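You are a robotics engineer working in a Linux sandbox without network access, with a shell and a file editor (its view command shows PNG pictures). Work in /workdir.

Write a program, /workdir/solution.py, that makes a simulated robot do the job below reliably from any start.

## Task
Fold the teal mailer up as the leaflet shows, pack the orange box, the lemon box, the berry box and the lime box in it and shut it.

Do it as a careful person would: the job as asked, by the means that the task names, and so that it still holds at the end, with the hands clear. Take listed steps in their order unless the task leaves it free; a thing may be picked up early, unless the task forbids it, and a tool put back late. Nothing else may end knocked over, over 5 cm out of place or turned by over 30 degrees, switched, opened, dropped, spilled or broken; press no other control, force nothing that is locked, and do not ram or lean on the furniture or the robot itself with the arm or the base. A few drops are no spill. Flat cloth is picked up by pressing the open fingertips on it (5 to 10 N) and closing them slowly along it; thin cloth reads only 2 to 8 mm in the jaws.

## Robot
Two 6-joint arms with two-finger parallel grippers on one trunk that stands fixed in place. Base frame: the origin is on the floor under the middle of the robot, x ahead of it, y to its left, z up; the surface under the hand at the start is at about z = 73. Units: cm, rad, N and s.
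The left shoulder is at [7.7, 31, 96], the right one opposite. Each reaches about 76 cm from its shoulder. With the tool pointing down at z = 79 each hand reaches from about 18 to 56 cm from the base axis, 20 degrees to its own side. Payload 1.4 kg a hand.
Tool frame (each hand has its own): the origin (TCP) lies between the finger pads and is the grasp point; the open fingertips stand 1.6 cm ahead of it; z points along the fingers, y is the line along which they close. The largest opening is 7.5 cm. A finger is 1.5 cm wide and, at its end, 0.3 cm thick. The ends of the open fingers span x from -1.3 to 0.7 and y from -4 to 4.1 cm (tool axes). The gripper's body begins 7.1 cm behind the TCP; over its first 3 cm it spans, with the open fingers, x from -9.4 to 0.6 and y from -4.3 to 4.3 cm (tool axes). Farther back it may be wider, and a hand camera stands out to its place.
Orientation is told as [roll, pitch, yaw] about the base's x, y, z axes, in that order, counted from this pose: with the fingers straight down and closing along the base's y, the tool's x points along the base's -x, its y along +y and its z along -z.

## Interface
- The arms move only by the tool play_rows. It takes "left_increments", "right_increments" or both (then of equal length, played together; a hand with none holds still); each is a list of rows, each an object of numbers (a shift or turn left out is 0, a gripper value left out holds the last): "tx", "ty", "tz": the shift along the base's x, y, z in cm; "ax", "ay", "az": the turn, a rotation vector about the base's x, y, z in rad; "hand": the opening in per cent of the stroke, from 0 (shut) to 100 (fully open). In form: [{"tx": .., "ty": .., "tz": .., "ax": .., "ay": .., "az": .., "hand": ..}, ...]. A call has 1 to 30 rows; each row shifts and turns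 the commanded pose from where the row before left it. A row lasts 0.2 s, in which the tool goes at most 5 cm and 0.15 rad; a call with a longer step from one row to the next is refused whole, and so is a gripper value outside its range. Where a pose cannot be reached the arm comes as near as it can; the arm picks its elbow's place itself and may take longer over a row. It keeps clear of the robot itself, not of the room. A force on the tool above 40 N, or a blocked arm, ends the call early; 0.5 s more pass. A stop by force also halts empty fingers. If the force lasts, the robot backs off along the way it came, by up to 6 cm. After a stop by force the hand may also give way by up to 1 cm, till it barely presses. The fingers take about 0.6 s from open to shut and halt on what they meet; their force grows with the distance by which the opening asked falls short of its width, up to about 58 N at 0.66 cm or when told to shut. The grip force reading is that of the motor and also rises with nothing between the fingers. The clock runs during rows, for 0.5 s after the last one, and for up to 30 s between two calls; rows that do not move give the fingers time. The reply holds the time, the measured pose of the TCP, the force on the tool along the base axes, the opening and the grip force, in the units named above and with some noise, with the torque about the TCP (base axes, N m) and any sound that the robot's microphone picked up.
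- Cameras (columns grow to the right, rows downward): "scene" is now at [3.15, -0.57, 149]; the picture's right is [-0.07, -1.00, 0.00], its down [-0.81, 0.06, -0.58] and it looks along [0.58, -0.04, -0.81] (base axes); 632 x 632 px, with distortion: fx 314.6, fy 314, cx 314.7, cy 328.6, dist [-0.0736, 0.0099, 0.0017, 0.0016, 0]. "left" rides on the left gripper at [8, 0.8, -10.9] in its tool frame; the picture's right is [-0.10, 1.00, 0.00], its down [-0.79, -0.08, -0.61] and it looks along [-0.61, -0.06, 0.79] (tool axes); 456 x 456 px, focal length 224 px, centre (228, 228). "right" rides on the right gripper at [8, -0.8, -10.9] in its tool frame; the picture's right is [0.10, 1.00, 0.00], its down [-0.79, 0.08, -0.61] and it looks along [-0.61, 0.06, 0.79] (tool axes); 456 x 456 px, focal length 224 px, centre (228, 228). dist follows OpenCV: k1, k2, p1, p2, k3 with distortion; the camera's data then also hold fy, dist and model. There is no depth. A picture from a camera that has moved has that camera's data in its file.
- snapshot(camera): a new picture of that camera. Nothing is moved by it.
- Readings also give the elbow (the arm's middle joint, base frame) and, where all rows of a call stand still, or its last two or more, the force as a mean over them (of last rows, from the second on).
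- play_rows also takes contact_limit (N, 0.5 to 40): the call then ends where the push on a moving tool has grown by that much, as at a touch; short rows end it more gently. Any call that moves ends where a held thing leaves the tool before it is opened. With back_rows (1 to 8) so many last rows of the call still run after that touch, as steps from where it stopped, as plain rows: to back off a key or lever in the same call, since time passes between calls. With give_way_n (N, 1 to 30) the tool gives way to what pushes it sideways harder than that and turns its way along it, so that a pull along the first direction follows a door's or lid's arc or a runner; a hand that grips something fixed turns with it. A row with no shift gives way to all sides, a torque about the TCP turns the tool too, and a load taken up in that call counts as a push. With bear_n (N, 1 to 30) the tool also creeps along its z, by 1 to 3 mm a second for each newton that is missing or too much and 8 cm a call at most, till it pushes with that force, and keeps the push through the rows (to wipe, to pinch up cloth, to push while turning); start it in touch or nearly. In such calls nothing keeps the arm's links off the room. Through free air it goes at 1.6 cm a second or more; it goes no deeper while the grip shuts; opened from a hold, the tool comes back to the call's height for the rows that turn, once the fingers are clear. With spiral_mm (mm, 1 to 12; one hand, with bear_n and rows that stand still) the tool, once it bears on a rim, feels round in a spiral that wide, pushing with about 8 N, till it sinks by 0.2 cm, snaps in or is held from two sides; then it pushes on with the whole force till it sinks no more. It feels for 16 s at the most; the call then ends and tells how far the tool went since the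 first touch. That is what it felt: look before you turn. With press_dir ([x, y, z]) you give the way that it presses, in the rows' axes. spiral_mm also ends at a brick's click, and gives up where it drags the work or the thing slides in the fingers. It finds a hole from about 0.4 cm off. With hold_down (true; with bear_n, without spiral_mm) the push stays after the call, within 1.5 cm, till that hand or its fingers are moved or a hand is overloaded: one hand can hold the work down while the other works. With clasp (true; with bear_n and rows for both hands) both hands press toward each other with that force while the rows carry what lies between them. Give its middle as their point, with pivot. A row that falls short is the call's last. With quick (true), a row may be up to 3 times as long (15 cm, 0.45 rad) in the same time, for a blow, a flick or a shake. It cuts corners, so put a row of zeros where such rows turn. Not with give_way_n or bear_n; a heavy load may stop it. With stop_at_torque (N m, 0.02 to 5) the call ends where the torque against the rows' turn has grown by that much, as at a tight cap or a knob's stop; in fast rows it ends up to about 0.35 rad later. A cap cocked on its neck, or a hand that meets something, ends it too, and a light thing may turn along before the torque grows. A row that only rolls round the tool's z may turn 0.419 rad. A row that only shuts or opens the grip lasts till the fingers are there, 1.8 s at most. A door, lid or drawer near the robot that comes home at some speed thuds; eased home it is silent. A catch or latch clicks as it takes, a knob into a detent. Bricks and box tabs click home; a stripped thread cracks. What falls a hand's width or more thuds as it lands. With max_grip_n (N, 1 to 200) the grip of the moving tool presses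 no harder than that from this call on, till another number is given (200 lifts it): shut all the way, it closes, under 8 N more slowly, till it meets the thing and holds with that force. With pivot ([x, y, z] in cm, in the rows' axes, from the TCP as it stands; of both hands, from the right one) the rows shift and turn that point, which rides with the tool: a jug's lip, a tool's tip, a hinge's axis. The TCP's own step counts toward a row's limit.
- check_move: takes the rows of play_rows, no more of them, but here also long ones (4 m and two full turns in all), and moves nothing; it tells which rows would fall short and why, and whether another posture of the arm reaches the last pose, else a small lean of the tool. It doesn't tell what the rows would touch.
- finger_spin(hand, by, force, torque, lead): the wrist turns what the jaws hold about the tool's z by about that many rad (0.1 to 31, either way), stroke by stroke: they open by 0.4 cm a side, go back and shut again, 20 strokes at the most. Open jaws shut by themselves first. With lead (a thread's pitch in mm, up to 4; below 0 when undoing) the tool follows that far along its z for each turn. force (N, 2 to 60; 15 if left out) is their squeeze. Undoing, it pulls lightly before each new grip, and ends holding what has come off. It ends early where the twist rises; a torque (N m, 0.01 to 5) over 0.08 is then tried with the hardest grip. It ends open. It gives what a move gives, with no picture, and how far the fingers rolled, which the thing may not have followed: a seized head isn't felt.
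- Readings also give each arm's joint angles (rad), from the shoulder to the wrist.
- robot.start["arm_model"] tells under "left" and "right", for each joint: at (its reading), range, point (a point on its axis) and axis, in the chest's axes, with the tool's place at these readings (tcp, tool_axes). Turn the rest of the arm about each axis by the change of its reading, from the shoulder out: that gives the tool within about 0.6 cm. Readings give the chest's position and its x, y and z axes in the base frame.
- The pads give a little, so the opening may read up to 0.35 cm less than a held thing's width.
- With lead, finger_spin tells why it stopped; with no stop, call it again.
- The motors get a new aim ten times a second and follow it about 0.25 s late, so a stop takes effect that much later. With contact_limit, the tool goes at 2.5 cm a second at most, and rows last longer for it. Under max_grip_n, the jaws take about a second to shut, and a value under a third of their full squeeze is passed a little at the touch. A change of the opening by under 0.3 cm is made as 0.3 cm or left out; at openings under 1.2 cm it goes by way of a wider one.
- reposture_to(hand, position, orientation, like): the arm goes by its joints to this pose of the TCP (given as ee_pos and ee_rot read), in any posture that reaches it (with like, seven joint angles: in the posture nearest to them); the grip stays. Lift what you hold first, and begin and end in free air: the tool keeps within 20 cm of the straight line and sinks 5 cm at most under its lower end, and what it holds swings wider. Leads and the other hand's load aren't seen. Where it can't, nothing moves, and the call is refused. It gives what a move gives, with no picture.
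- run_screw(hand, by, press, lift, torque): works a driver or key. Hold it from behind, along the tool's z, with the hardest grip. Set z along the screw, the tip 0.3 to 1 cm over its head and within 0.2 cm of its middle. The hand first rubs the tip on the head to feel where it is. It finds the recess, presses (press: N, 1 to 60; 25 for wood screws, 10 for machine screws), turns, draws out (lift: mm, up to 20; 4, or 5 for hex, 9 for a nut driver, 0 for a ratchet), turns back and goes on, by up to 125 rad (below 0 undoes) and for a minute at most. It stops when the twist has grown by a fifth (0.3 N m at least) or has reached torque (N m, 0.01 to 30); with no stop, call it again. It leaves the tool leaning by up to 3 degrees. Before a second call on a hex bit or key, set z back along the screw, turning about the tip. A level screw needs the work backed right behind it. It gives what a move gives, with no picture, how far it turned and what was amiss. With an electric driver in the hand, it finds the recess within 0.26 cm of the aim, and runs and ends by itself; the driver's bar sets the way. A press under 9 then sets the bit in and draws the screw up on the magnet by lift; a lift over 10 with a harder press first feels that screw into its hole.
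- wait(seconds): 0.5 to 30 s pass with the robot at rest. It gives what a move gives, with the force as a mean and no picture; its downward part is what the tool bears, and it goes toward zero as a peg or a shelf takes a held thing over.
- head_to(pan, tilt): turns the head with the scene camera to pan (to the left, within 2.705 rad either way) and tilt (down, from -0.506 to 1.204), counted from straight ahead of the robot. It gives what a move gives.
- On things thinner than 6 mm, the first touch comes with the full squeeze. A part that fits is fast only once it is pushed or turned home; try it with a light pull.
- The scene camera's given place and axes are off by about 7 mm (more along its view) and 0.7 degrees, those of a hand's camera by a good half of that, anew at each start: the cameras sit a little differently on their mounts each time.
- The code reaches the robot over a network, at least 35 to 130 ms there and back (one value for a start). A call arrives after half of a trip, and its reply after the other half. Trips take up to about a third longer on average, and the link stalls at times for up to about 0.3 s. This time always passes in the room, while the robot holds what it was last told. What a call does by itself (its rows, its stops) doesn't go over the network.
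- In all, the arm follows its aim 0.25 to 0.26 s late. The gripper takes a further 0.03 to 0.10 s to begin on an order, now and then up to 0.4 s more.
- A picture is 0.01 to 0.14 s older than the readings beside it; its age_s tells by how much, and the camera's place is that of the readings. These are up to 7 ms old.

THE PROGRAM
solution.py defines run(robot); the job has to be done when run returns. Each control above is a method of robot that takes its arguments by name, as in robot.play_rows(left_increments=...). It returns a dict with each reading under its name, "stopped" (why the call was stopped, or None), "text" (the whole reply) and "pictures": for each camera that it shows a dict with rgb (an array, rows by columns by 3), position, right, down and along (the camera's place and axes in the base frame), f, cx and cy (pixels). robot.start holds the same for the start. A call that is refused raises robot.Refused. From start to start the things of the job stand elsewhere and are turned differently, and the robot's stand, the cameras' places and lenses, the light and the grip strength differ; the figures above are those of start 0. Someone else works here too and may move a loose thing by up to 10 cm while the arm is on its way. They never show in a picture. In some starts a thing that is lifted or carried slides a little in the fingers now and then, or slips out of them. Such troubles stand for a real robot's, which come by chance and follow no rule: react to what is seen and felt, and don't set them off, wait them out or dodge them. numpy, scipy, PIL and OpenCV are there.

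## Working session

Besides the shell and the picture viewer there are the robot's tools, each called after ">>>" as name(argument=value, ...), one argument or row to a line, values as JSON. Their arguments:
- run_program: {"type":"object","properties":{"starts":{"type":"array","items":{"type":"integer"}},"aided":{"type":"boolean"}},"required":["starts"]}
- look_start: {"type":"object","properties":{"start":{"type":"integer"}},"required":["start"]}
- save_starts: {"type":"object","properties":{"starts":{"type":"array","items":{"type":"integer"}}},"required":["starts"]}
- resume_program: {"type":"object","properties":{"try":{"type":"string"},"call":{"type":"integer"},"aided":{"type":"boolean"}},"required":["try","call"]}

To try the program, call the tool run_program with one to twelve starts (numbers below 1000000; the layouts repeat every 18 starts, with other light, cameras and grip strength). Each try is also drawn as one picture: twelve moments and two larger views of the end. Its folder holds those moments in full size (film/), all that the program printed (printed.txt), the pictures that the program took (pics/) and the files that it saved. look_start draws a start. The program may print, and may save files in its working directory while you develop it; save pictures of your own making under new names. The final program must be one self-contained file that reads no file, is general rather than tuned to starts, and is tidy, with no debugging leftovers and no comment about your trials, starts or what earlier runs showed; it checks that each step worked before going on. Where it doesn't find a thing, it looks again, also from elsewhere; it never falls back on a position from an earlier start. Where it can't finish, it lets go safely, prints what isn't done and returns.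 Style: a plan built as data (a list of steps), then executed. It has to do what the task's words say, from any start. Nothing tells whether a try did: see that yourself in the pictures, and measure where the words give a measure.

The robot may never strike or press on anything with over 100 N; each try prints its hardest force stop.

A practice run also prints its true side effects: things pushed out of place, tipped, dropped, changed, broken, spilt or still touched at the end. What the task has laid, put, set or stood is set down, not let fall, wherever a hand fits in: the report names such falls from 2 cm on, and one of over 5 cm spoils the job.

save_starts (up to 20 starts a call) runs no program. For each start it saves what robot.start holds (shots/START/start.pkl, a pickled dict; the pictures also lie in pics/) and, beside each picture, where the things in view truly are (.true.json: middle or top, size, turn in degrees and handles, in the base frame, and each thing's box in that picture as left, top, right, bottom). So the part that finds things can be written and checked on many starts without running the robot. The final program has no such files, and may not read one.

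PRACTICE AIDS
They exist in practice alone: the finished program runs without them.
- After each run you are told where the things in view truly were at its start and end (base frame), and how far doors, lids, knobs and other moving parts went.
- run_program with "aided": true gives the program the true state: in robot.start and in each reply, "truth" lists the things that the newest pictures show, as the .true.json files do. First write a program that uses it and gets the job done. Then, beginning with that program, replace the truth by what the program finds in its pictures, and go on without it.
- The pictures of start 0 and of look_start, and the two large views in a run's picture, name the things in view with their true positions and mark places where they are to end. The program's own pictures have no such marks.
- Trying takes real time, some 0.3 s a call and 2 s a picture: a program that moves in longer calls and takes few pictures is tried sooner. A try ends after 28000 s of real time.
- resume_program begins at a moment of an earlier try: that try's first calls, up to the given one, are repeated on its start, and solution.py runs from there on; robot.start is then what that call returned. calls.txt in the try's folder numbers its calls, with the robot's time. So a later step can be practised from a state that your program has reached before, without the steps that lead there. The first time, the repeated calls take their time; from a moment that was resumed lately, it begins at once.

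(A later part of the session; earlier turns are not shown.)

>>> run_program(
  starts=[120,121,122,123,124,125,126,127,128,129],
)

```text
start 120: the program ran to its end; ended at 1483 s after 774 calls; force stops 0; side effects: none; picture: runs/189_start120/film.png
truly, at the start (base frame, cm): teal mailer middle [31.2, 6.3, 73.1], turned -92.0 degrees; orange box middle [33.1, 23.4, 74.1], turned -13.0 degrees; teal mailer inside top [31.6, 6.3, 73.2], turned -92.0 degrees; lemon box middle [41.0, -21.9, 73.9], turned -172.0 degrees; berry box middle [52.9, 13.2, 74.1], turned 14.0 degrees; lime box middle [37.4, -30.5, 73.9], turned 88.0 degrees; teal mailer right inner wall middle [30.5, -9.9, 73.1], turned to -0.0 degrees (shut 90.0, open 0.0); teal mailer right wall top middle [30.6, -7.2, 73.1], turned to -0.0 degrees (shut 90.0, open 0.0); teal mailer right back ear middle [38.0, -4.1, 73.1], turned to -0.0 degrees (shut 90.0, open 0.0); teal mailer right outer wall middle [30.7, -4.5, 73.1], turned to -0.0 degrees (shut 90.0, open 0.0); teal mailer left back ear middle [38.8, 16.1, 73.1], turned to 0.0 degrees (shut 90.0, open 0.0); teal mailer left wall top middle [31.7, 19.8, 73.1], turned to -0.0 degrees (shut 90.0, open 0.0); teal mailer left inner wall middle [31.9, 22.5, 73.1], turned to -0.0 degrees (shut 90.0, open 0.0); teal mailer left outer wall middle [31.6, 17.1, 73.1], turned to -0.0 degrees (shut 90.0, open 0.0); teal mailer right lid wing middle [45.6, -3.6, 73.1], turned to 0.0 degrees (shut 90.0, open 0.0); teal mailer left lid wing middle [46.4, 15.0, 73.1], turned to 0.0 degrees (shut 90.0, open 0.0)
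truly, at the end (base frame, cm): cracked liner middle [39.5, -49.0, 81.7], turned 90.0 degrees; flask cup middle [37.5, -65.0, 89.6], turned -90.0 degrees; mill crank middle [39.0, 50.3, 76.1], turned -90.0 degrees; domed thumb nut middle [45.0, 47.0, 75.0], turned 90.0 degrees; ring burr middle [33.5, 58.5, 74.3], turned -120.0 degrees; flask casing middle [37.5, -65.0, 80.5], turned -90.0 degrees; parts board middle [45.0, 50.0, 74.1], turned -90.0 degrees; setting wheel middle [45.0, 53.3, 74.4], turned 90.0 degrees; mill spindle middle [51.0, 53.5, 80.0], turned 90.0 degrees; cone burr middle [51.0, 47.0, 75.1], turned 90.0 degrees; teal mailer right wall top middle [41.4, -9.5, 78.1], turned to 93.6 degrees (shut 90.0, open 0.0); teal mailer right outer wall middle [41.4, -9.8, 75.6], turned to 89.5 degrees (shut 90.0, open 0.0); teal mailer right inner wall middle [41.4, -9.3, 75.6], turned to 85.6 degrees (shut 90.0, open 0.0); mill body middle [47.0, 70.0, 76.5], turned -90.0 degrees; teal mailer left wall top middle [41.4, 6.6, 78.1], turned to 90.7 degrees (shut 90.0, open 0.0); teal mailer left outer wall middle [41.4, 6.8, 75.6], turned to 89.5 degrees (shut 90.0, open 0.0)
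truly, parts that move: teal mailer right inner wall turns from 90 (shut) to 0 (open) degrees: -0 at the start, -0 to 108.2 on the way, 85.6 at the end; teal mailer right wall top turns from 90 (shut) to 0 (open) degrees: -0 at the start, -0.1 to 101.7 on the way, 93.6 at the end; teal mailer right back ear turns from 90 (shut) to 0 (open) degrees: -0 at the start, -8.6 to 143.3 on the way, 89.4 at the end; teal mailer right outer wall turns from 90 (shut) to 0 (open) degrees: -0 at the start, -0.2 to 90.6 on the way, 89.5 at the end; teal mailer left back ear turns from 90 (shut) to 0 (open) degrees: 0 at the start, -8.6 to 144.9 on the way, 89.4 at the end; teal mailer left wall top turns from 90 (shut) to 0 (open) degrees: -0 at the start, -0.6 to 103.3 on the way, 90.7 at the end; teal mailer left inner wall turns from 90 (shut) to 0 (open) degrees: -0 at the start, -0 to 107.2 on the way, 88.4 at the end; teal mailer left outer wall turns from 90 (shut) to 0 (open) degrees: -0 at the start, -1.8 to 90.5 on the way, 89.5 at the end

start 121: the program ran to its end; ended at 1635 s after 856 calls; force stops 2, the hardest at 40 N; side effects: none; picture: runs/189_start121/film.png
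truly, at the start (base frame, cm): teal mailer middle [25.4, 5.1, 73.1], turned -85.0 degrees; orange box middle [48.3, 23.4, 73.9], turned -137.0 degrees; teal mailer inside top [25.8, 5.2, 73.2], turned -85.0 degrees; lemon box middle [35.0, -25.8, 73.9], turned -14.0 degrees; berry box middle [36.1, 34.0, 73.9], turned -129.0 degrees; lime box middle [54.0, -22.0, 73.9], turned -68.0 degrees; teal mailer left back ear middle [31.7, 15.8, 73.1], turned to 0.0 degrees (shut 90.0, open 0.0); teal mailer right back ear middle [33.4, -4.4, 73.1], turned to 0.0 degrees (shut 90.0, open 0.0); teal mailer right wall top middle [26.5, -8.3, 73.1], turned to -0.0 degrees (shut 90.0, open 0.0); teal mailer right inner wall middle [26.7, -11.0, 73.1], turned to -0.0 degrees (shut 90.0, open 0.0); teal mailer right outer wall middle [26.3, -5.6, 73.1], turned to -0.0 degrees (shut 90.0, open 0.0); teal mailer left lid wing middle [39.4, 15.6, 73.1], turned to 0.0 degrees (shut 90.0, open 0.0); teal mailer left wall top middle [24.3, 18.6, 73.1], turned to -0.0 degrees (shut 90.0, open 0.0); teal mailer left inner wall middle [24.0, 21.3, 73.1], turned to -0.0 degrees (shut 90.0, open 0.0); teal mailer left outer wall middle [24.5, 15.9, 73.1], turned to -0.0 degrees (shut 90.0, open 0.0); teal mailer right lid wing middle [40.9, -2.9, 73.1], turned to 0.0 degrees (shut 90.0, open 0.0)
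truly, at the end (base frame, cm): cracked liner middle [39.5, -44.0, 81.7], turned 90.0 degrees; flask cup middle [37.5, -60.0, 89.6], turned -90.0 degrees; flask casing middle [37.5, -60.0, 80.5], turned -90.0 degrees; mill crank middle [39.0, 55.3, 76.1], turned -90.0 degrees; domed thumb nut middle [45.0, 52.0, 75.0], turned 90.0 degrees; ring burr middle [33.5, 63.5, 74.3], turned -120.0 degrees; parts board middle [45.0, 55.0, 74.1], turned -90.0 degrees; setting wheel middle [45.0, 58.3, 74.4], turned 90.0 degrees; mill spindle middle [51.0, 58.5, 80.0], turned 90.0 degrees; cone burr middle [51.0, 52.0, 75.1], turned 90.0 degrees; teal mailer left wall top middle [42.3, 10.2, 78.1], turned to 92.1 degrees (shut 90.0, open 0.0); teal mailer left outer wall middle [42.3, 10.4, 75.6], turned to 89.5 degrees (shut 90.0, open 0.0); teal mailer left inner wall middle [42.3, 9.9, 75.7], turned to 87.1 degrees (shut 90.0, open 0.0); teal mailer right wall top middle [42.1, -6.0, 78.1], turned to 91.2 degrees (shut 90.0, open 0.0)
truly, parts that move: teal mailer left back ear turns from 90 (shut) to 0 (open) degrees: 0 at the start, -8.4 to 145.2 on the way, 89.4 at the end; teal mailer right back ear turns from 90 (shut) to 0 (open) degrees: 0 at the start, -8.4 to 142.5 on the way, 89.4 at the end; teal mailer right wall top turns from 90 (shut) to 0 (open) degrees: -0 at the start, -0.1 to 102.3 on the way, 91.2 at the end; teal mailer right inner wall turns from 90 (shut) to 0 (open) degrees: -0 at the start, -0 to 108.1 on the way, 88 at the end; teal mailer right outer wall turns from 90 (shut) to 0 (open) degrees: -0 at the start, -0.2 to 90.5 on the way, 89.5 at the end; teal mailer left lid wing turns from 90 (shut) to 0 (open) degrees: 0 at the start, -0.7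 to 150.9 on the way, 88.9 at the end; teal mailer left wall top turns from 90 (shut) to 0 (open) degrees: -0 at the start, -0.6 to 101.1 on the way, 92.1 at the end; teal mailer left inner wall turns from 90 (shut) to 0 (open) degrees: -0 at the start, -0 to 107.3 on the way, 87.1 at the end
roll the right side over and latch it: a move was cut short: stopped in row 8 (right hand): the force on the tool passed its limit at 40 N (the readings are from after the stop); the commanded pose is now the measured one
roll the right side over and latch it: a move was cut short: stopped in row 8 (right hand): the force on the tool passed its limit at 40 N (the readings are from after the stop); the commanded pose is now the measured one
lift the left side's edge: a move was cut short: stopped in row 4 (left hand): the held thing left the tool; the commanded pose is now the measured one

start 122: the program ran to its end; ended at 1537 s after 828 calls; force stops 1, the hardest at 40 N; side effects: none; picture: runs/189_start122/film.png
truly, at the start (base frame, cm): teal mailer middle [32.0, 9.6, 73.1], turned -52.0 degrees; orange box middle [37.8, 31.5, 74.0], turned 98.0 degrees; teal mailer inside top [32.3, 9.8, 73.2], turned -52.0 degrees; lemon box middle [40.1, -31.8, 73.9], turned -134.0 degrees; berry box middle [56.4, 33.3, 73.9], turned 43.0 degrees; lime box middle [56.9, -20.8, 73.9], turned 138.0 degrees; ring burr middle [38.5, 63.5, 74.3], turned -120.0 degrees; mill crank middle [44.0, 55.3, 76.1], turned -90.0 degrees; teal mailer right front ear middle [32.5, -2.8, 73.1], turned to -0.0 degrees (shut 90.0, open 0.0); setting wheel middle [50.0, 58.3, 74.4], turned 90.0 degrees; domed thumb nut middle [50.0, 52.0, 75.0], turned 90.0 degrees;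 teal mailer front wall middle [26.2, 5.1, 73.1], turned to -0.0 degrees (shut 90.0, open 0.0); parts board middle [50.0, 55.0, 74.1], turned -90.0 degrees; teal mailer right outer wall middle [38.6, 1.1, 73.1], turned to -0.0 degrees (shut 90.0, open 0.0); teal mailer right wall top middle [40.3, -1.1, 73.1], turned to -0.0 degrees (shut 90.0, open 0.0); mill spindle middle [56.0, 58.5, 80.0], turned 90.0 degrees
truly, at the end (base frame, cm): flask cup middle [42.5, -60.0, 89.6], turned -90.0 degrees; cracked liner middle [44.5, -44.0, 81.7], turned 90.0 degrees; flask casing middle [42.5, -60.0, 80.5], turned -90.0 degrees; mill crank middle [44.0, 55.3, 76.1], turned -90.0 degrees; domed thumb nut middle [50.0, 52.0, 75.0], turned 90.0 degrees; ring burr middle [38.5, 63.5, 74.3], turned -120.0 degrees; parts board middle [50.0, 55.0, 74.1], turned -90.0 degrees; mill spindle middle [56.0, 58.5, 80.0], turned 90.0 degrees; cone burr middle [56.0, 52.0, 75.1], turned 90.0 degrees; teal mailer left wall top middle [42.5, 9.7, 78.1], turned to 92.8 degrees (shut 90.0, open 0.0); teal mailer left outer wall middle [42.5, 10.0, 75.6], turned to 89.5 degrees (shut 90.0, open 0.0); teal mailer left inner wall middle [42.5, 9.4, 75.6], turned to 86.4 degrees (shut 90.0, open 0.0); teal mailer right wall top middle [42.1, -6.4, 78.1], turned to 88.5 degrees (shut 90.0, open 0.0)
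truly, parts that move: teal mailer right front ear turns from 90 (shut) to 0 (open) degrees: -0 at the start, -27.7 to 152.2 on the way, 89.4 at the end; teal mailer front wall turns from 90 (shut) to 0 (open) degrees: -0 at the start, -0 to 149.1 on the way, 89.2 at the end; teal mailer right outer wall turns from 90 (shut) to 0 (open) degrees: -0 at the start, -0.2 to 90.5 on the way, 89.5 at the end; teal mailer right wall top turns from 90 (shut) to 0 (open) degrees: -0 at the start, -0.2 to 95.8 on the way, 88.5 at the end; teal mailer left lid wing turns from 90 (shut) to 0 (open) degrees: -0 at the start, -1.8 to 135.2 on the way, 88.8 at the end; teal mailer left inner wall turns from 90 (shut) to 0 (open) degrees: 0 at the start, 0 to 107.1 on the way, 86.4 at the end; teal mailer left back ear turns from 90 (shut) to 0 (open) degrees: 0 at the start, -5.9 to 143.8 on the way, 89.4 at the end; teal mailer left wall top turns from 90 (shut) to 0 (open) degrees: 0 at the start, -0.5 to 102.5 on the way, 92.8 at the end
lift the right front ear's edge: a pose was out of reach

start 123: the program ran to its end; ended at 1635 s after 888 calls; force stops 1, the hardest at 40 N; side effects: none; picture: runs/189_start123/film.png
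truly, at the start (base frame, cm): teal mailer middle [41.1, 5.4, 73.1], turned 120.0 degrees; orange box middle [47.8, 30.1, 73.9], turned 137.0 degrees; teal mailer inside top [40.8, 5.2, 73.2], turned 120.0 degrees; lemon box middle [38.9, -32.0, 73.9], turned -2.0 degrees; berry box middle [64.4, 24.5, 73.9], turned -70.0 degrees; lime box middle [53.3, -24.4, 73.9], turned 10.0 degrees; teal mailer right front ear middle [42.4, 17.8, 73.1], turned to -0.0 degrees (shut 90.0, open 0.0); teal mailer right inner wall middle [33.1, 19.5, 73.1], turned to 0.0 degrees (shut 90.0, open 0.0); teal mailer right wall top middle [34.4, 17.2, 73.1], turned to -0.0 degrees (shut 90.0, open 0.0); teal mailer left lid wing middle [32.9, -10.0, 73.1], turned to 0.0 degrees (shut 90.0, open 0.0); teal mailer right outer wall middle [35.8, 14.8, 73.1], turned to -0.0 degrees (shut 90.0, open 0.0); teal mailer left back ear middle [39.9, -6.9, 73.1], turned to 0.0 degrees (shut 90.0, open 0.0); teal mailer right back ear middle [29.8, 10.6, 73.1], turned to 0.0 degrees (shut 90.0, open 0.0); teal mailer left inner wall middle [49.2, -8.6, 73.1], turned to -0.0 degrees (shut 90.0, open 0.0); teal mailer left wall top middle [47.9, -6.3, 73.1], turned to -0.0 degrees (shut 90.0, open 0.0); teal mailer front wall middle [47.5, 9.1, 73.1], turned to 0.0 degrees (shut 90.0, open 0.0)
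truly, at the end (base frame, cm): flask cup middle [47.5, -60.0, 89.6], turned -90.0 degrees; cracked liner middle [49.5, -44.0, 81.7], turned 90.0 degrees; flask casing middle [47.5, -60.0, 80.5], turned -90.0 degrees; mill crank middle [49.0, 55.3, 76.1], turned -90.0 degrees; ring burr middle [43.5, 63.5, 74.3], turned -120.0 degrees; domed thumb nut middle [55.0, 52.0, 75.0], turned 90.0 degrees; teal mailer left wall top middle [43.0, 10.0, 78.1], turned to 91.9 degrees (shut 90.0, open 0.0); parts board middle [55.0, 55.0, 74.1], turned -90.0 degrees; setting wheel middle [55.0, 58.3, 74.4], turned 90.0 degrees; teal mailer left outer wall middle [43.0, 10.2, 75.6], turned to 89.5 degrees (shut 90.0, open 0.0); teal mailer left inner wall middle [43.1, 9.7, 75.7], turned to 87.2 degrees (shut 90.0, open 0.0); mill spindle middle [61.0, 58.5, 80.0], turned 90.0 degrees; cone burr middle [61.0, 52.0, 75.1], turned 90.0 degrees; teal mailer right wall top middle [43.5, -6.2, 78.1], turned to 92.1 degrees (shut 90.0, open 0.0)
truly, parts that move: teal mailer right front ear turns from 90 (shut) to 0 (open) degrees: -0 at the start, -27.8 to 156.9 on the way, 89.4 at the end; teal mailer right inner wall turns from 90 (shut) to 0 (open) degrees: 0 at the start, 0 to 107.1 on the way, 87.1 at the end; teal mailer right wall top turns from 90 (shut) to 0 (open) degrees: -0 at the start, -0.1 to 102.7 on the way, 92.1 at the end; teal mailer left lid wing turns from 90 (shut) to 0 (open) degrees: 0 at the start, 0 to 144 on the way, 88.8 at the end; teal mailer right outer wall turns from 90 (shut) to 0 (open) degrees: -0 at the start, -0.5 to 90.6 on the way, 89.5 at the end; teal mailer left back ear turns from 90 (shut) to 0 (open) degrees: 0 at the start, -6.9 to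 143.4 on the way, 89.4 at the end; teal mailer right back ear turns from 90 (shut) to 0 (open) degrees: 0 at the start, -6.8 to 145.6 on the way, 89.4 at the end; teal mailer left inner wall turns from 90 (shut) to 0 (open) degrees: -0 at the start, -0 to 107.6 on the way, 87.2 at the end
lift the left side's edge: a move was cut short: stopped in row 4 (left hand): the held thing left the tool; the commanded pose is now the measured one
roll the left side over and latch it: the finger did not get under the side's edge
roll the left side over and latch it: a move was cut short: stopped in row 8 (left hand): the force on the tool passed its limit at 40 N (the readings are from after the stop); the commanded pose is now the measured one
move the boxes aside: the berry box is not where it was

start 124: the program ran to its end; ended at 1578 s after 837 calls; force stops 0; side effects: none; picture: runs/189_start124/film.png
truly, at the start (base frame, cm): teal mailer middle [33.4, -9.3, 73.1], turned -75.0 degrees; orange box middle [48.0, 18.7, 73.9], turned -109.0 degrees; teal mailer inside top [33.8, -9.2, 73.2], turned -75.0 degrees; lemon box middle [34.1, -36.2, 73.9], turned -3.0 degrees; berry box middle [50.1, 8.5, 74.0], turned -152.0 degrees; lime box middle [51.2, -33.7, 73.9], turned -22.0 degrees; mill crank middle [44.0, 45.3, 76.1], turned -90.0 degrees; ring burr middle [38.5, 53.5, 74.3], turned -120.0 degrees; domed thumb nut middle [50.0, 42.0, 75.0], turned 90.0 degrees; setting wheel middle [50.0, 48.3, 74.4], turned 90.0 degrees; mill spindle middle [56.0, 48.5, 80.0], turned 90.0 degrees; parts board middle [50.0, 45.0, 74.1], turned -90.0 degrees; teal mailer right front ear middle [29.1, -21.0, 73.1], turned to -0.0 degrees (shut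 90.0, open 0.0); teal mailer right outer wall middle [36.3, -19.8, 73.1], turned to -0.0 degrees (shut 90.0, open 0.0); teal mailer right wall top middle [37.0, -22.4, 73.1], turned to -0.0 degrees (shut 90.0, open 0.0); teal mailer right inner wall middle [37.7, -25.0, 73.1], turned to -0.0 degrees (shut 90.0, open 0.0)
truly, at the end (base frame, cm): cracked liner middle [44.5, -54.0, 81.7], turned 90.0 degrees; mill crank middle [44.0, 45.3, 76.1], turned -90.0 degrees; ring burr middle [38.5, 53.5, 74.3], turned -120.0 degrees; domed thumb nut middle [50.0, 42.0, 75.0], turned 90.0 degrees; flask cup middle [42.5, -70.0, 89.6], turned -90.0 degrees; setting wheel middle [50.0, 48.3, 74.4], turned 90.0 degrees; parts board middle [50.0, 45.0, 74.1], turned -90.0 degrees; mill spindle middle [56.0, 48.5, 80.0], turned 90.0 degrees; teal mailer right wall top middle [42.7, -13.6, 78.1], turned to 89.0 degrees (shut 90.0, open 0.0); cone burr middle [56.0, 42.0, 75.1], turned 90.0 degrees; flask casing middle [42.5, -70.0, 80.5], turned -90.0 degrees; teal mailer right outer wall middle [42.7, -13.9, 75.6], turned to 89.5 degrees (shut 90.0, open 0.0); teal mailer right inner wall middle [42.7, -13.3, 75.7], turned to 90.2 degrees (shut 90.0, open 0.0); mill body middle [52.0, 65.0, 76.5], turned -90.0 degrees; teal mailer front wall middle [37.2, -5.9, 75.6], turned to 89.1 degrees (shut 90.0, open 0.0); teal mailer lid middle [42.1, -5.6, 77.9], turned to 91.1 degrees (shut 90.0, open 0.0)
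truly, parts that move: teal mailer right front ear turns from 90 (shut) to 0 (open) degrees: -0 at the start, -51.2 to 154 on the way, 89.4 at the end; teal mailer right outer wall turns from 90 (shut) to 0 (open) degrees: -0 at the start, -0.2 to 90.6 on the way, 89.5 at the end; teal mailer right wall top turns from 90 (shut) to 0 (open) degrees: -0 at the start, -0.1 to 101.5 on the way, 89 at the end; teal mailer right inner wall turns from 90 (shut) to 0 (open) degrees: -0 at the start, -0.1 to 107.4 on the way, 90.2 at the end; teal mailer left back ear turns from 90 (shut) to 0 (open) degrees: 0 at the start, -8.6 to 145.2 on the way, 89.4 at the end; teal mailer left outer wall turns from 90 (shut) to 0 (open) degrees: 0 at the start, -3.3 to 90.5 on the way, 89.5 at the end; teal mailer left wall top turns from 90 (shut) to 0 (open) degrees: 0 at the start, -1.4 to 103 on the way, 92.7 at the end; teal mailer left inner wall turns from 90 (shut) to 0 (open) degrees: 0 at the start, 0 to 106.9 on the way, 86.5 at the end
lift the right side's edge: a move was cut short: stopped in row 4 (right hand): the held thing left the tool; the commanded pose is now the measured one
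roll the right side over and latch it: the finger did not get under the side's edge

start 125: the program ran to its end; ended at 1673 s after 881 calls; force stops 1, the hardest at 40 N; side effects: none; picture: runs/189_start125/film.png
truly, at the start (base frame, cm): teal mailer middle [37.8, -15.7, 73.1], turned -80.0 degrees; orange box middle [47.4, 18.1, 73.9], turned -54.0 degrees; teal mailer inside top [38.2, -15.6, 73.2], turned -80.0 degrees; lemon box middle [49.4, -37.9, 73.9], turned -55.0 degrees; berry box middle [57.3, 18.2, 73.9], turned -109.0 degrees; lime box middle [46.9, -29.6, 74.0], turned 170.0 degrees; mill crank middle [44.0, 45.3, 76.1], turned -90.0 degrees; teal mailer right front ear middle [32.5, -26.9, 73.1], turned to -0.0 degrees (shut 90.0, open 0.0); ring burr middle [38.5, 53.5, 74.3], turned -120.0 degrees; teal mailer right outer wall middle [39.8, -26.3, 73.1], turned to -0.0 degrees (shut 90.0, open 0.0); teal mailer right wall top middle [40.3, -29.0, 73.1], turned to 0.0 degrees (shut 90.0, open 0.0); teal mailer right inner wall middle [40.7, -31.6, 73.1], turned to 0.0 degrees (shut 90.0, open 0.0); domed thumb nut middle [50.0, 42.0, 75.0], turned 90.0 degrees; setting wheel middle [50.0, 48.3, 74.4], turned 90.0 degrees; mill spindle middle [56.0, 48.5, 80.0], turned 90.0 degrees; teal mailer front wall middle [30.6, -17.0, 73.1], turned to -0.0 degrees (shut 90.0, open 0.0)
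truly, at the end (base frame, cm): cracked liner middle [44.5, -54.0, 81.7], turned 90.0 degrees; mill crank middle [44.0, 45.3, 76.1], turned -90.0 degrees; ring burr middle [38.5, 53.5, 74.3], turned -120.0 degrees; domed thumb nut middle [50.0, 42.0, 75.0], turned 90.0 degrees; flask cup middle [42.5, -70.0, 89.6], turned -90.0 degrees; setting wheel middle [50.0, 48.3, 74.4], turned 90.0 degrees; parts board middle [50.0, 45.0, 74.1], turned -90.0 degrees; mill spindle middle [56.0, 48.5, 80.0], turned 90.0 degrees; cone burr middle [56.0, 42.0, 75.1], turned 90.0 degrees; flask casing middle [42.5, -70.0, 80.5], turned -90.0 degrees; teal mailer right wall top middle [43.3, -12.5, 78.1], turned to 88.6 degrees (shut 90.0, open 0.0); teal mailer right outer wall middle [43.3, -12.8, 75.6], turned to 89.5 degrees (shut 90.0, open 0.0); teal mailer right inner wall middle [43.3, -12.2, 75.7], turned to 90.5 degrees (shut 90.0, open 0.0); mill body middle [52.0, 65.0, 76.5], turned -90.0 degrees; teal mailer front wall middle [37.7, -4.9, 75.6], turned to 89.1 degrees (shut 90.0, open 0.0)
truly, parts that move: teal mailer right front ear turns from 90 (shut) to 0 (open) degrees: -0 at the start, -49 to 153.8 on the way, 89.4 at the end; teal mailer right outer wall turns from 90 (shut) to 0 (open) degrees: -0 at the start, -0.2 to 90.6 on the way, 89.5 at the end; teal mailer right wall top turns from 90 (shut) to 0 (open) degrees: 0 at the start, -0.1 to 100.7 on the way, 88.6 at the end; teal mailer right inner wall turns from 90 (shut) to 0 (open) degrees: 0 at the start, 0 to 107.7 on the way, 90.5 at the end; teal mailer front wall turns from 90 (shut) to 0 (open) degrees: -0 at the start, -0 to 154.7 on the way, 89.1 at the end; teal mailer left inner wall turns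 from 90 (shut) to 0 (open) degrees: -0 at the start, -0 to 102.5 on the way, 87.2 at the end; teal mailer left wall top turns from 90 (shut) to 0 (open) degrees: -0 at the start, -0.7 to 102 on the way, 92 at the end; teal mailer left outer wall turns from 90 (shut) to 0 (open) degrees: -0 at the start, -2.9 to 90.5 on the way, 89.5 at the end
lift the left side's edge: a move was cut short: stopped in row 4 (left hand): the held thing left the tool; the commanded pose is now the measured one
roll the left side over and latch it: the finger did not get under the side's edge
roll the left side over and latch it: a move was cut short: stopped in row 9 (left hand): the force on the tool passed its limit at 40 N (the readings are from after the stop); the commanded pose is now the measured one

start 126: the program ran to its end; ended at 1486 s after 774 calls; force stops 0; side effects: none; picture: runs/189_start126/film.png
truly, at the start (base frame, cm): teal mailer middle [37.1, -0.8, 73.1], turned -73.0 degrees; orange box middle [58.7, 29.6, 73.9], turned -70.0 degrees; teal mailer inside top [37.4, -0.7, 73.2], turned -73.0 degrees; lemon box middle [55.3, -36.3, 73.9], turned -177.0 degrees; berry box middle [52.1, 15.4, 74.1], turned 45.0 degrees; lime box middle [53.8, -25.6, 73.9], turned -147.0 degrees; teal mailer left wall top middle [33.1, 12.2, 73.1], turned to 0.0 degrees (shut 90.0, open 0.0); teal mailer left inner wall middle [32.3, 14.7, 73.1], turned to 0.0 degrees (shut 90.0, open 0.0); teal mailer left outer wall middle [33.9, 9.5, 73.1], turned to 0.0 degrees (shut 90.0, open 0.0); teal mailer left back ear middle [41.0, 11.0, 73.1], turned to 0.0 degrees (shut 90.0, open 0.0); teal mailer left front ear middle [27.2, 6.8, 73.1], turned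 to -0.0 degrees (shut 90.0, open 0.0); teal mailer left lid wing middle [48.5, 12.5, 73.1], turned to -0.0 degrees (shut 90.0, open 0.0); teal mailer back wall middle [44.1, 1.4, 73.1], turned to -0.0 degrees (shut 90.0, open 0.0); cracked liner middle [44.5, -49.0, 81.7], turned 90.0 degrees; flask cup middle [42.5, -65.0, 89.6], turned -90.0 degrees; teal mailer lid middle [51.1, 3.6, 73.1], turned to -0.0 degrees (shut 90.0, open 0.0)
truly, at the end (base frame, cm): cracked liner middle [44.5, -49.0, 81.7], turned 90.0 degrees; flask cup middle [42.5, -65.0, 89.6], turned -90.0 degrees; mill crank middle [44.0, 50.3, 76.1], turned -90.0 degrees; ring burr middle [38.5, 58.5, 74.3], turned -120.0 degrees; domed thumb nut middle [50.0, 47.0, 75.0], turned 90.0 degrees; flask casing middle [42.5, -65.0, 80.5], turned -90.0 degrees; parts board middle [50.0, 50.0, 74.1], turned -90.0 degrees; setting wheel middle [50.0, 53.3, 74.4], turned 90.0 degrees; mill spindle middle [56.0, 53.5, 80.0], turned 90.0 degrees; cone burr middle [56.0, 47.0, 75.1], turned 90.0 degrees; teal mailer left wall top middle [42.5, 8.0, 78.1], turned to 89.1 degrees (shut 90.0, open 0.0); teal mailer right wall top middle [43.3, -8.1, 78.1], turned to 90.9 degrees (shut 90.0, open 0.0); teal mailer left outer wall middle [42.5, 8.2, 75.6], turned to 89.5 degrees (shut 90.0, open 0.0); teal mailer right outer wall middle [43.3, -8.3, 75.6], turned to 89.5 degrees (shut 90.0, open 0.0); teal mailer left inner wall middle [42.5, 7.7, 75.7], turned to 90.1 degrees (shut 90.0, open 0.0); teal mailer right inner wall middle [43.3, -7.8, 75.7], turned to 88.3 degrees (shut 90.0, open 0.0)
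truly, parts that move: teal mailer left wall top turns from 90 (shut) to 0 (open) degrees: 0 at the start, -1.1 to 101.7 on the way, 89.1 at the end; teal mailer left inner wall turns from 90 (shut) to 0 (open) degrees: 0 at the start, 0 to 105.9 on the way, 90.1 at the end; teal mailer left outer wall turns from 90 (shut) to 0 (open) degrees: 0 at the start, -3.7 to 90.5 on the way, 89.5 at the end; teal mailer left back ear turns from 90 (shut) to 0 (open) degrees: 0 at the start, -6.9 to 142.9 on the way, 89.4 at the end; teal mailer left front ear turns from 90 (shut) to 0 (open) degrees: -0 at the start, -22.1 to 149.8 on the way, 89.4 at the end; teal mailer left lid wing turns from 90 (shut) to 0 (open) degrees: -0 at the start, -1.5 to 140.7 on the way, 88.8 at the end; teal mailer back wall turns from 90 (shut) to 0 (open) degrees: -0 at the start, -0.2 to 143.8 on the way, 90.4 at the end; teal mailer lid turns from 90 (shut) to 0 (open) degrees: -0 at the start, -46.4 to 91.1 on the way, 91.1 at the end

start 127: the program ran to its end; ended at 1654 s after 847 calls; force stops 3, the hardest at 40 N; side effects: none; picture: runs/189_start127/film.png
truly, at the start (base frame, cm): teal mailer middle [48.8, 7.8, 73.1], turned -94.0 degrees; orange box middle [56.3, 28.3, 73.9], turned -66.0 degrees; teal mailer inside top [49.2, 7.7, 73.2], turned -94.0 degrees; lemon box middle [61.4, -24.0, 73.9], turned -153.0 degrees; berry box middle [65.8, 12.9, 74.1], turned -151.0 degrees; lime box middle [50.9, -29.8, 73.9], turned -26.0 degrees; teal mailer front wall middle [41.5, 8.3, 73.1], turned to -0.0 degrees (shut 90.0, open 0.0); teal mailer left front ear middle [42.4, 18.4, 73.1], turned to -0.0 degrees (shut 90.0, open 0.0); teal mailer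 right front ear middle [40.9, -1.8, 73.1], turned to -0.0 degrees (shut 90.0, open 0.0); teal mailer right inner wall middle [47.7, -8.4, 73.1], turned to -0.0 degrees (shut 90.0, open 0.0); teal mailer right wall top middle [47.9, -5.7, 73.1], turned to -0.0 degrees (shut 90.0, open 0.0); teal mailer right outer wall middle [48.1, -3.0, 73.1], turned to -0.0 degrees (shut 90.0, open 0.0); teal mailer left outer wall middle [49.6, 18.5, 73.1], turned to 0.0 degrees (shut 90.0, open 0.0); teal mailer left wall top middle [49.8, 21.3, 73.1], turned to 0.0 degrees (shut 90.0, open 0.0); teal mailer left inner wall middle [50.0, 23.9, 73.1], turned to 0.0 degrees (shut 90.0, open 0.0); teal mailer right back ear middle [55.3, -2.9, 73.1], turned to 0.0 degrees (shut 90.0, open 0.0)
truly, at the end (base frame, cm): cracked liner middle [54.5, -49.0, 81.7], turned 90.0 degrees; flask cup middle [52.5, -65.0, 89.6], turned -90.0 degrees; ring burr middle [48.5, 58.5, 74.3], turned -120.0 degrees; mill crank middle [54.0, 50.3, 76.1], turned -90.0 degrees; teal mailer right wall top middle [41.1, -9.3, 78.1], turned to 88.4 degrees (shut 90.0, open 0.0); flask casing middle [52.5, -65.0, 80.5], turned -90.0 degrees; teal mailer right outer wall middle [41.1, -9.5, 75.6], turned to 89.5 degrees (shut 90.0, open 0.0); teal mailer right inner wall middle [41.1, -9.0, 75.7], turned to 90.8 degrees (shut 90.0, open 0.0); domed thumb nut middle [60.0, 47.0, 75.0], turned 90.0 degrees; teal mailer left wall top middle [40.6, 6.8, 78.1], turned to 91.2 degrees (shut 90.0, open 0.0); setting wheel middle [60.0, 53.3, 74.4], turned 90.0 degrees; parts board middle [60.0, 50.0, 74.1], turned -90.0 degrees
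truly, parts that move: teal mailer front wall turns from 90 (shut) to 0 (open) degrees: -0 at the start, -0 to 151.1 on the way, 89.2 at the end; teal mailer left front ear turns from 90 (shut) to 0 (open) degrees: -0 at the start, -33.2 to 157.3 on the way, 89.4 at the end; teal mailer right front ear turns from 90 (shut) to 0 (open) degrees: -0 at the start, -33.5 to 155.9 on the way, 89.4 at the end; teal mailer right inner wall turns from 90 (shut) to 0 (open) degrees: -0 at the start, -0 to 106.8 on the way, 90.8 at the end; teal mailer right wall top turns from 90 (shut) to 0 (open) degrees: -0 at the start, -0.1 to 101.3 on the way, 88.4 at the end; teal mailer right outer wall turns from 90 (shut) to 0 (open) degrees: -0 at the start, -0.3 to 90.6 on the way, 89.5 at the end; teal mailer left outer wall turns from 90 (shut) to 0 (open) degrees: 0 at the start, -2.4 to 90.5 on the way, 89.5 at the end; teal mailer left wall top turns from 90 (shut) to 0 (open) degrees: 0 at the start, -0.6 to 103.5 on the way, 91.2 at the end
roll the left side over and latch it: a move was cut short: stopped in row 8 (left hand): the force on the tool passed its limit at 40 N (the readings are from after the stop); the commanded pose is now the measured one
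roll the left side over and latch it: a move was cut short: stopped in row 8 (left hand): the force on the tool passed its limit at 40 N (the readings are from after the stop); the commanded pose is now the measured one
roll the left side over and latch it: a move was cut short: stopped in row 8 (left hand): the force on the tool passed its limit at 40 N (the readings are from after the stop); the commanded pose is now the measured one

start 128: the program ran to its end; ended at 1594 s after 874 calls; force stops 2, the hardest at 40 N; side effects: none; picture: runs/189_start128/film.png
truly, at the start (base frame, cm): teal mailer middle [41.1, 14.9, 73.1], turned -100.0 degrees; orange box middle [40.6, 33.1, 74.1], turned -78.0 degrees; teal mailer inside top [41.5, 14.9, 73.2], turned -100.0 degrees; lemon box middle [56.2, -17.9, 73.9], turned -141.0 degrees; berry box middle [54.1, 40.4, 73.9], turned -19.0 degrees; lime box middle [45.2, -16.0, 73.9], turned -7.0 degrees; flask cup middle [47.5, -55.0, 89.6], turned -90.0 degrees; cracked liner middle [49.5, -39.0, 81.7], turned 90.0 degrees; flask casing middle [47.5, -55.0, 80.5], turned -90.0 degrees; teal mailer left front ear middle [35.7, 26.2, 73.1], turned to -0.0 degrees (shut 90.0, open 0.0); teal mailer front wall middle [33.8, 16.2, 73.1], turned to 0.0 degrees (shut 90.0, open 0.0); teal mailer left outer wall middle [42.9, 25.6, 73.1], turned to -0.0 degrees (shut 90.0, open 0.0); teal mailer left wall top middle [43.4, 28.3, 73.1], turned to -0.0 degrees (shut 90.0, open 0.0); teal mailer left inner wall middle [43.8, 30.9, 73.1], turned to 0.0 degrees (shut 90.0, open 0.0); teal mailer right front ear middle [32.3, 6.2, 73.1], turned to 0.0 degrees (shut 90.0, open 0.0); teal mailer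 left back ear middle [49.9, 23.7, 73.1], turned to 0.0 degrees (shut 90.0, open 0.0)
truly, at the end (base frame, cm): flask cup middle [47.5, -55.0, 89.6], turned -90.0 degrees; cracked liner middle [49.5, -39.0, 81.7], turned 90.0 degrees; flask casing middle [47.5, -55.0, 80.5], turned -90.0 degrees; teal mailer left wall top middle [43.2, 10.2, 78.1], turned to 90.8 degrees (shut 90.0, open 0.0); domed thumb nut middle [55.0, 57.0, 75.0], turned 90.0 degrees; ring burr middle [43.5, 68.5, 74.3], turned -120.0 degrees; teal mailer left outer wall middle [43.2, 10.4, 75.6], turned to 89.5 degrees (shut 90.0, open 0.0); teal mailer left inner wall middle [43.2, 9.9, 75.7], turned to 88.3 degrees (shut 90.0, open 0.0); teal mailer right wall top middle [42.6, -5.9, 78.1], turned to 91.7 degrees (shut 90.0, open 0.0); parts board middle [55.0, 60.0, 74.1], turned -90.0 degrees
truly, parts that move: teal mailer left front ear turns from 90 (shut) to 0 (open) degrees: -0 at the start, -27.7 to 155.7 on the way, 89.4 at the end; teal mailer front wall turns from 90 (shut) to 0 (open) degrees: 0 at the start, 0 to 149.3 on the way, 89.1 at the end; teal mailer left outer wall turns from 90 (shut) to 0 (open) degrees: -0 at the start, -3.2 to 90.5 on the way, 89.5 at the end; teal mailer left wall top turns from 90 (shut) to 0 (open) degrees: -0 at the start, -0.6 to 102.4 on the way, 90.8 at the end; teal mailer left inner wall turns from 90 (shut) to 0 (open) degrees: 0 at the start, 0 to 107.4 on the way, 88.3 at the end; teal mailer right front ear turns from 90 (shut) to 0 (open) degrees: 0 at the start, -27.7 to 158.1 on the way, 89.4 at the end; teal mailer left back ear turns from 90 (shut) to 0 (open) degrees: 0 at the start, -9.3 to 139.8 on the way, 89.4 at the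 end; teal mailer right outer wall turns from 90 (shut) to 0 (open) degrees: 0 at the start, -0.2 to 90.6 on the way, 89.5 at the end
raise the back wall: a move was cut short: stopped in row 11 (right hand): the force on the tool passed its limit at 40 N (the readings are from after the stop); the commanded pose is now the measured one
roll the left side over and latch it: a move was cut short: stopped in row 8 (left hand): the force on the tool passed its limit at 40 N (the readings are from after the stop); the commanded pose is now the measured one

start 129: the program ran to its end; ended at 1450 s after 772 calls; force stops 0; side effects: none; picture: runs/189_start129/film.png
truly, at the start (base frame, cm): teal mailer middle [43.3, -1.9, 73.1], turned -56.0 degrees; orange box middle [56.4, 30.6, 73.9], turned -11.0 degrees; teal mailer inside top [43.6, -1.6, 73.2], turned -56.0 degrees; lemon box middle [47.3, -26.7, 73.9], turned -168.0 degrees; berry box middle [69.2, 22.3, 73.9], turned 143.0 degrees; lime box middle [60.8, -21.5, 73.9], turned -82.0 degrees; teal mailer left inner wall middle [34.2, 11.5, 73.1], turned to -0.0 degrees (shut 90.0, open 0.0); teal mailer left wall top middle [35.7, 9.3, 73.1], turned to -0.0 degrees (shut 90.0, open 0.0); teal mailer front wall middle [37.2, -6.0, 73.1], turned to 0.0 degrees (shut 90.0, open 0.0); teal mailer left outer wall middle [37.2, 7.1, 73.1], turned to -0.0 degrees (shut 90.0, open 0.0); teal mailer left back ear middle [43.6, 10.6, 73.1], turned to 0.0 degrees (shut 90.0, open 0.0); teal mailer right front ear middle [43.0, -14.3, 73.1], turned to -0.0 degrees (shut 90.0, open 0.0); teal mailer left front ear middle [31.6, 2.5, 73.1], turned to -0.0 degrees (shut 90.0, open 0.0); teal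 mailer left lid wing middle [50.4, 14.1, 73.1], turned to 0.0 degrees (shut 90.0, open 0.0); teal mailer right outer wall middle [49.3, -10.8, 73.1], turned to -0.0 degrees (shut 90.0, open 0.0); teal mailer back wall middle [49.4, 2.3, 73.1], turned to -0.0 degrees (shut 90.0, open 0.0)
truly, at the end (base frame, cm): flask cup middle [52.5, -60.0, 89.6], turned -90.0 degrees; cracked liner middle [54.5, -44.0, 81.7], turned 90.0 degrees; flask casing middle [52.5, -60.0, 80.5], turned -90.0 degrees; mill crank middle [54.0, 55.3, 76.1], turned -90.0 degrees; ring burr middle [48.5, 63.5, 74.3], turned -120.0 degrees; teal mailer left wall top middle [42.4, 10.2, 78.1], turned to 90.9 degrees (shut 90.0, open 0.0); teal mailer left outer wall middle [42.4, 10.5, 75.6], turned to 89.5 degrees (shut 90.0, open 0.0); domed thumb nut middle [60.0, 52.0, 75.0], turned 90.0 degrees; teal mailer left inner wall middle [42.4, 9.9, 75.7], turned to 88.2 degrees (shut 90.0, open 0.0); teal mailer right wall top middle [42.9, -5.9, 78.1], turned to 89.0 degrees (shut 90.0, open 0.0); parts board middle [60.0, 55.0, 74.1], turned -90.0 degrees
truly, parts that move: teal mailer left inner wall turns from 90 (shut) to 0 (open) degrees: -0 at the start, -0 to 109.4 on the way, 88.2 at the end; teal mailer left wall top turns from 90 (shut) to 0 (open) degrees: -0 at the start, -0.7 to 103.1 on the way, 90.9 at the end; teal mailer front wall turns from 90 (shut) to 0 (open) degrees: 0 at the start, 0 to 147.6 on the way, 89.1 at the end; teal mailer left outer wall turns from 90 (shut) to 0 (open) degrees: -0 at the start, -3.1 to 90.5 on the way, 89.5 at the end; teal mailer left back ear turns from 90 (shut) to 0 (open) degrees: 0 at the start, -5.9 to 146.4 on the way, 89.4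 at the end; teal mailer right front ear turns from 90 (shut) to 0 (open) degrees: -0 at the start, -24.7 to 150 on the way, 89.4 at the end; teal mailer left front ear turns from 90 (shut) to 0 (open) degrees: -0 at the start, -24.3 to 157.1 on the way, 89.4 at the end; teal mailer left lid wing turns from 90 (shut) to 0 (open) degrees: 0 at the start, 0 to 152.4 on the way, 89.8 at the end
```

```bash
cd /workdir && ls | head -50 && cat /tmp/ends.py && python3 /tmp/ends.py 189_start12{0..9}; ls -la /tmp/g.png
```

```text
__pycache__
bak
dev
old
pics
runs
shots
solution.py
src
start0
import glob,sys,json,re
from PIL import Image, ImageDraw
import numpy as np
runs=sys.argv[1:]
def crop(f,P,half,size):
    j=json.load(open(f[:-4]+'.json')); im=Image.open(f).convert('RGB')
    d=np.array(P)-j['position']; z=d@np.array(j['along'])
    u=j['cx']+j['f']*(d@np.array(j['right']))/z; v=j['cy']+j['f']*(d@np.array(j['down']))/z
    h=half*j['f']/z
    return im.crop((int(u-h),int(v-h),int(u+h),int(v+h))).resize((size,size),Image.LANCZOS)
S=200
out=Image.new('RGB',(S*6,S*((len(runs)+1)//2)))
for i,r in enumerate(runs):
    for k,c in enumerate(('scene','left','right')):
        fs=sorted(glob.glob(f'runs/{r}/pics/*_{c}.png'),key=lambda f:int(re.findall(r'(\d+)_\w+\.png',f)[0]))
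        im=crop(fs[-1],[42,-2,76],17 if c=='scene' else 13,S); ImageDraw.Draw(im).text((2,2),r[-3:]+' '+fs[-1].split('/')[-1],fill='yellow')
        out.paste(im,((i%2*3+k)*S,i//2*S))
out.save('/tmp/g.png')
-rw-r--r-- 1 agent agent 1587948 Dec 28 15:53 /tmp/g.png
```

```bash
cd /workdir && grep -n "def roll_side" -A110 src/e_job.py
```

```text
401:    def roll_side(self, side):
402-        """Roll a side wall up and over the ears, till the jaws stand astride it."""
403-        rig, mailer = self.rig, self.mailer
404-        low, keys = Stance(mailer, side, -90, 0, 50, 180), ROLL
405-        self.lifted.discard(f"{side} inner")
406-        if half_rolled(mailer, side):
407-            outer, keys = f"{side} outer", ROLL[6:]
408-            way = arc(mailer, side, outer, ROUND_OUTER, mailer[outer] - 15, 90, 0.1, -3.3)
409-            self.approach({side: [way[0].backed(9), way[0].backed(4)]}, max_grip_n=10)
410-            rig.move(side, *way, roll_pose(mailer, side, *keys[0]))
411-        else:
412-            self.approach({side: [low.at([21.5, -1, 6], opening=0), low.at([20.5, -1, 1])]}, max_grip_n=10)
413-            rig.move(side, low.at([20.2, -1, 0.2], -2.5 * UP, pace=0.4), low.at([18.4, -1, 0.2], [-1, 0, -2], pace=0.5),
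414-                     low.at([17, -1, 0.3], -0.5 * UP, pace=0.5))
415-            if np.linalg.norm(rig.arms[side].pose.tip - rig.arms[side].goal.tip) > 0.9:
416-                self.too_low.add(side)
417-                raise Trouble("the finger did not get under the side's edge")
418-        for first, last in zip(keys, keys[1:]):
419-            between = [last] if first[-1] < 0 <= last[-1] else np.linspace(first, last, 6)[1:]
420-            rig.move(side, *(roll_pose(mailer, side, *key) for key in between))
421-
422-    def latch_side(self, side):
423-        """Roll a side over, squeeze it flat at its foot and rub it down till its tabs click into the floor."""
424-        rig, mailer, self.latching = self.rig, self.mailer, side
425-        stance, rubbed = Stance(mailer, side, -90, 38), side in self.rubbed
426-
427-        def astride(height, down=0, opening=None, pace=0.3, inward=0.0):
428-            return stance.at([EAR_U - inward, 0.3, height], -down * UP, opening, pace)
429-
430-        with self.holding(OTHER[side], *ON_FLOOR_INSIDE):
431-            if stands(mailer, side):
432-                self.rubbed.add(side)
433-                self.approach({side: [astride(5, opening=3.5).backed(6), astride(3, pace=2, inward=0.3)]})
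434-            else:
435-                self.roll_side(side)
436-            rig.move(side, astride(0.2, 0, 2.6, 0.4, 0.75), astride(0.2, 3, None, 0.4, 0.75))
437-            height = np.clip(mailer.local(rig.arms[side].pose.tip)[2], -0.3, 0.6) + 0.65
438-            for grip in (7, 5.5, 8.5, 4.5):
439-                rig.move(side, astride(height, inward=0.75))
440-                rig.settle(side)
441-                rig.move(side, *[astride(height, -1, 0)] * 8, max_grip_n=26)
442-                if rig.arms[side].opening < 0.3:
443-                    raise Trouble("the side wall is not between the jaws")
444-                rig.move(side, *[astride(height, 0, 0)] * 6, max_grip_n=grip)
445-                with suppress(Trouble):
446-                    rig.move(side, *[astride(height, 21)] * 5)
447-                rig.move(side, astride(height - 0.5), *[astride(height - 0.5, opening=2.4, inward=0.6)] * 2)
448-                if rig.clicks:
449-                    break
450-            if rubbed:
451-                self.clicked.add(side)
452-            rig.move(side, astride(3, pace=1), astride(3).backed(7))
453-        self.touching.clear()
454-
455-    def crease_wing(self, side):
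456-        """Fold a wing in, first by its faces, then squeezed toward the lid."""
457-        rig, mailer, wing = self.rig, self.mailer, f"{side} wing"
458-        angle, lid, aside = mailer[wing], mailer["lid"], mailer.axes[:, 0] * 5 * SIDES[side] + UP
459-        with self.gripping(OTHER[side]):
460-            if angle < 45:
461-                self.take_flap(side, wing)
462-                rig.move(side, *(flap_grip(mailer.but({wing: angle}), side, wing)
463-                                 for angle in np.linspace(angle, 100, 8)[1:]))
464-                rig.wait(3)
465-                rig.move(side, *(flap_grip(mailer.but({wing: angle}), side, wing) for angle in (80, 60)))
466-                self.withdraw(side, opening=3)
467-                angle = 55
468-            first, last = (over_wing(mailer, side, angle, lid, 0.9, 4.6) for angle in (angle - 5, 80))
469-            self.approach({side: [first.shifted(aside, opening=first.opening), first]}, max_grip_n=6)
470-            rig.move(side, *(over_wing(mailer, side, angle, lid, 0.1, 4.6 * (angle < 108), 1.6)
471-                             for angle in np.linspace(angle, 150, 14)))
472-            rig.wait(7)
473-            rig.move(side, *(over_wing(mailer, side, angle, lid, 0.1, 4.6 * (angle < 108)) for angle in (130, 110, 95)),
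474-                     last, last.shifted(aside))
475-            self.look_out(side)
476-
477-    def crease_tuck(self):
478-        rig, mailer = self.rig, self.mailer
479-
480-        def grips(first, last):
481-            return [flap_grip(mailer.but({"lid": lid, "tuck": tuck}), "right", "tuck")
482-                    for lid, tuck in np.linspace(first, last, 10)]
483-
484-        with self.gripping("left"):
485-            self.take_flap("right", "tuck")
486-            rig.move("right", *grips((mailer["lid"], mailer["tuck"]), (-58, 130)))
487-            rig.wait(8)
488-            rig.move("right", *grips((-58, 130), (2, 70)))
489-            self.withdraw("right", opening=3)
490-
491-    def lower_lid(self):
492-        """Keep both wings in and bring the lid down till they are between the side walls; then press it on."""
493-        rig, mailer, lid = self.rig, self.mailer, self.mailer["lid"]
494-        aside = {side: mailer.axes[:, 0] * 5 * sign + UP for side, sign in SIDES.items()}
495-        first = {side: over_wing(mailer, side, 76, lid, 0.6, 4.4) for side in SIDES}
496-        self.approach({side: [pose.shifted(aside[side], opening=pose.opening), pose] for side, pose in first.items()})
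497-        rig.move_both({side: [over_wing(mailer, side, 94, lid, 0.1, 4.4, 0.5),
498-                              *(over_wing(mailer, side, 94, angle, 0.1, 0, 0.5)
499-                                for angle in np.linspace(lid, 58, 10)[1:])]
500-                       for side in SIDES})
501-        off = {side: over_wing(mailer, side, 84, 52, 0.6, 4) for side in SIDES}
502-        taking = on_lid(mailer, 44, 3.5)
503-        rig.move("left", off["left"], off["left"].shifted(aside["left"] + 2 * UP),
504-                 taking.shifted(3 * UP, opening=0), taking, on_lid(mailer, 57, 3.5, 0.7))
505-        rig.move("right", off["right"], off["right"].shifted(aside["right"]))
506-        rig.move("left", on_lid(mailer, 68, 3.5, 1))
507-        rig.wait(4)
508-        rig.move("left", on_lid(mailer, 48, 3.5), on_lid(mailer, 30, 3.5), on_lid(mailer, 30, 3.5).backed(6))
509-        self.touching.clear()
510-
511-    def tuck_in(self):
```

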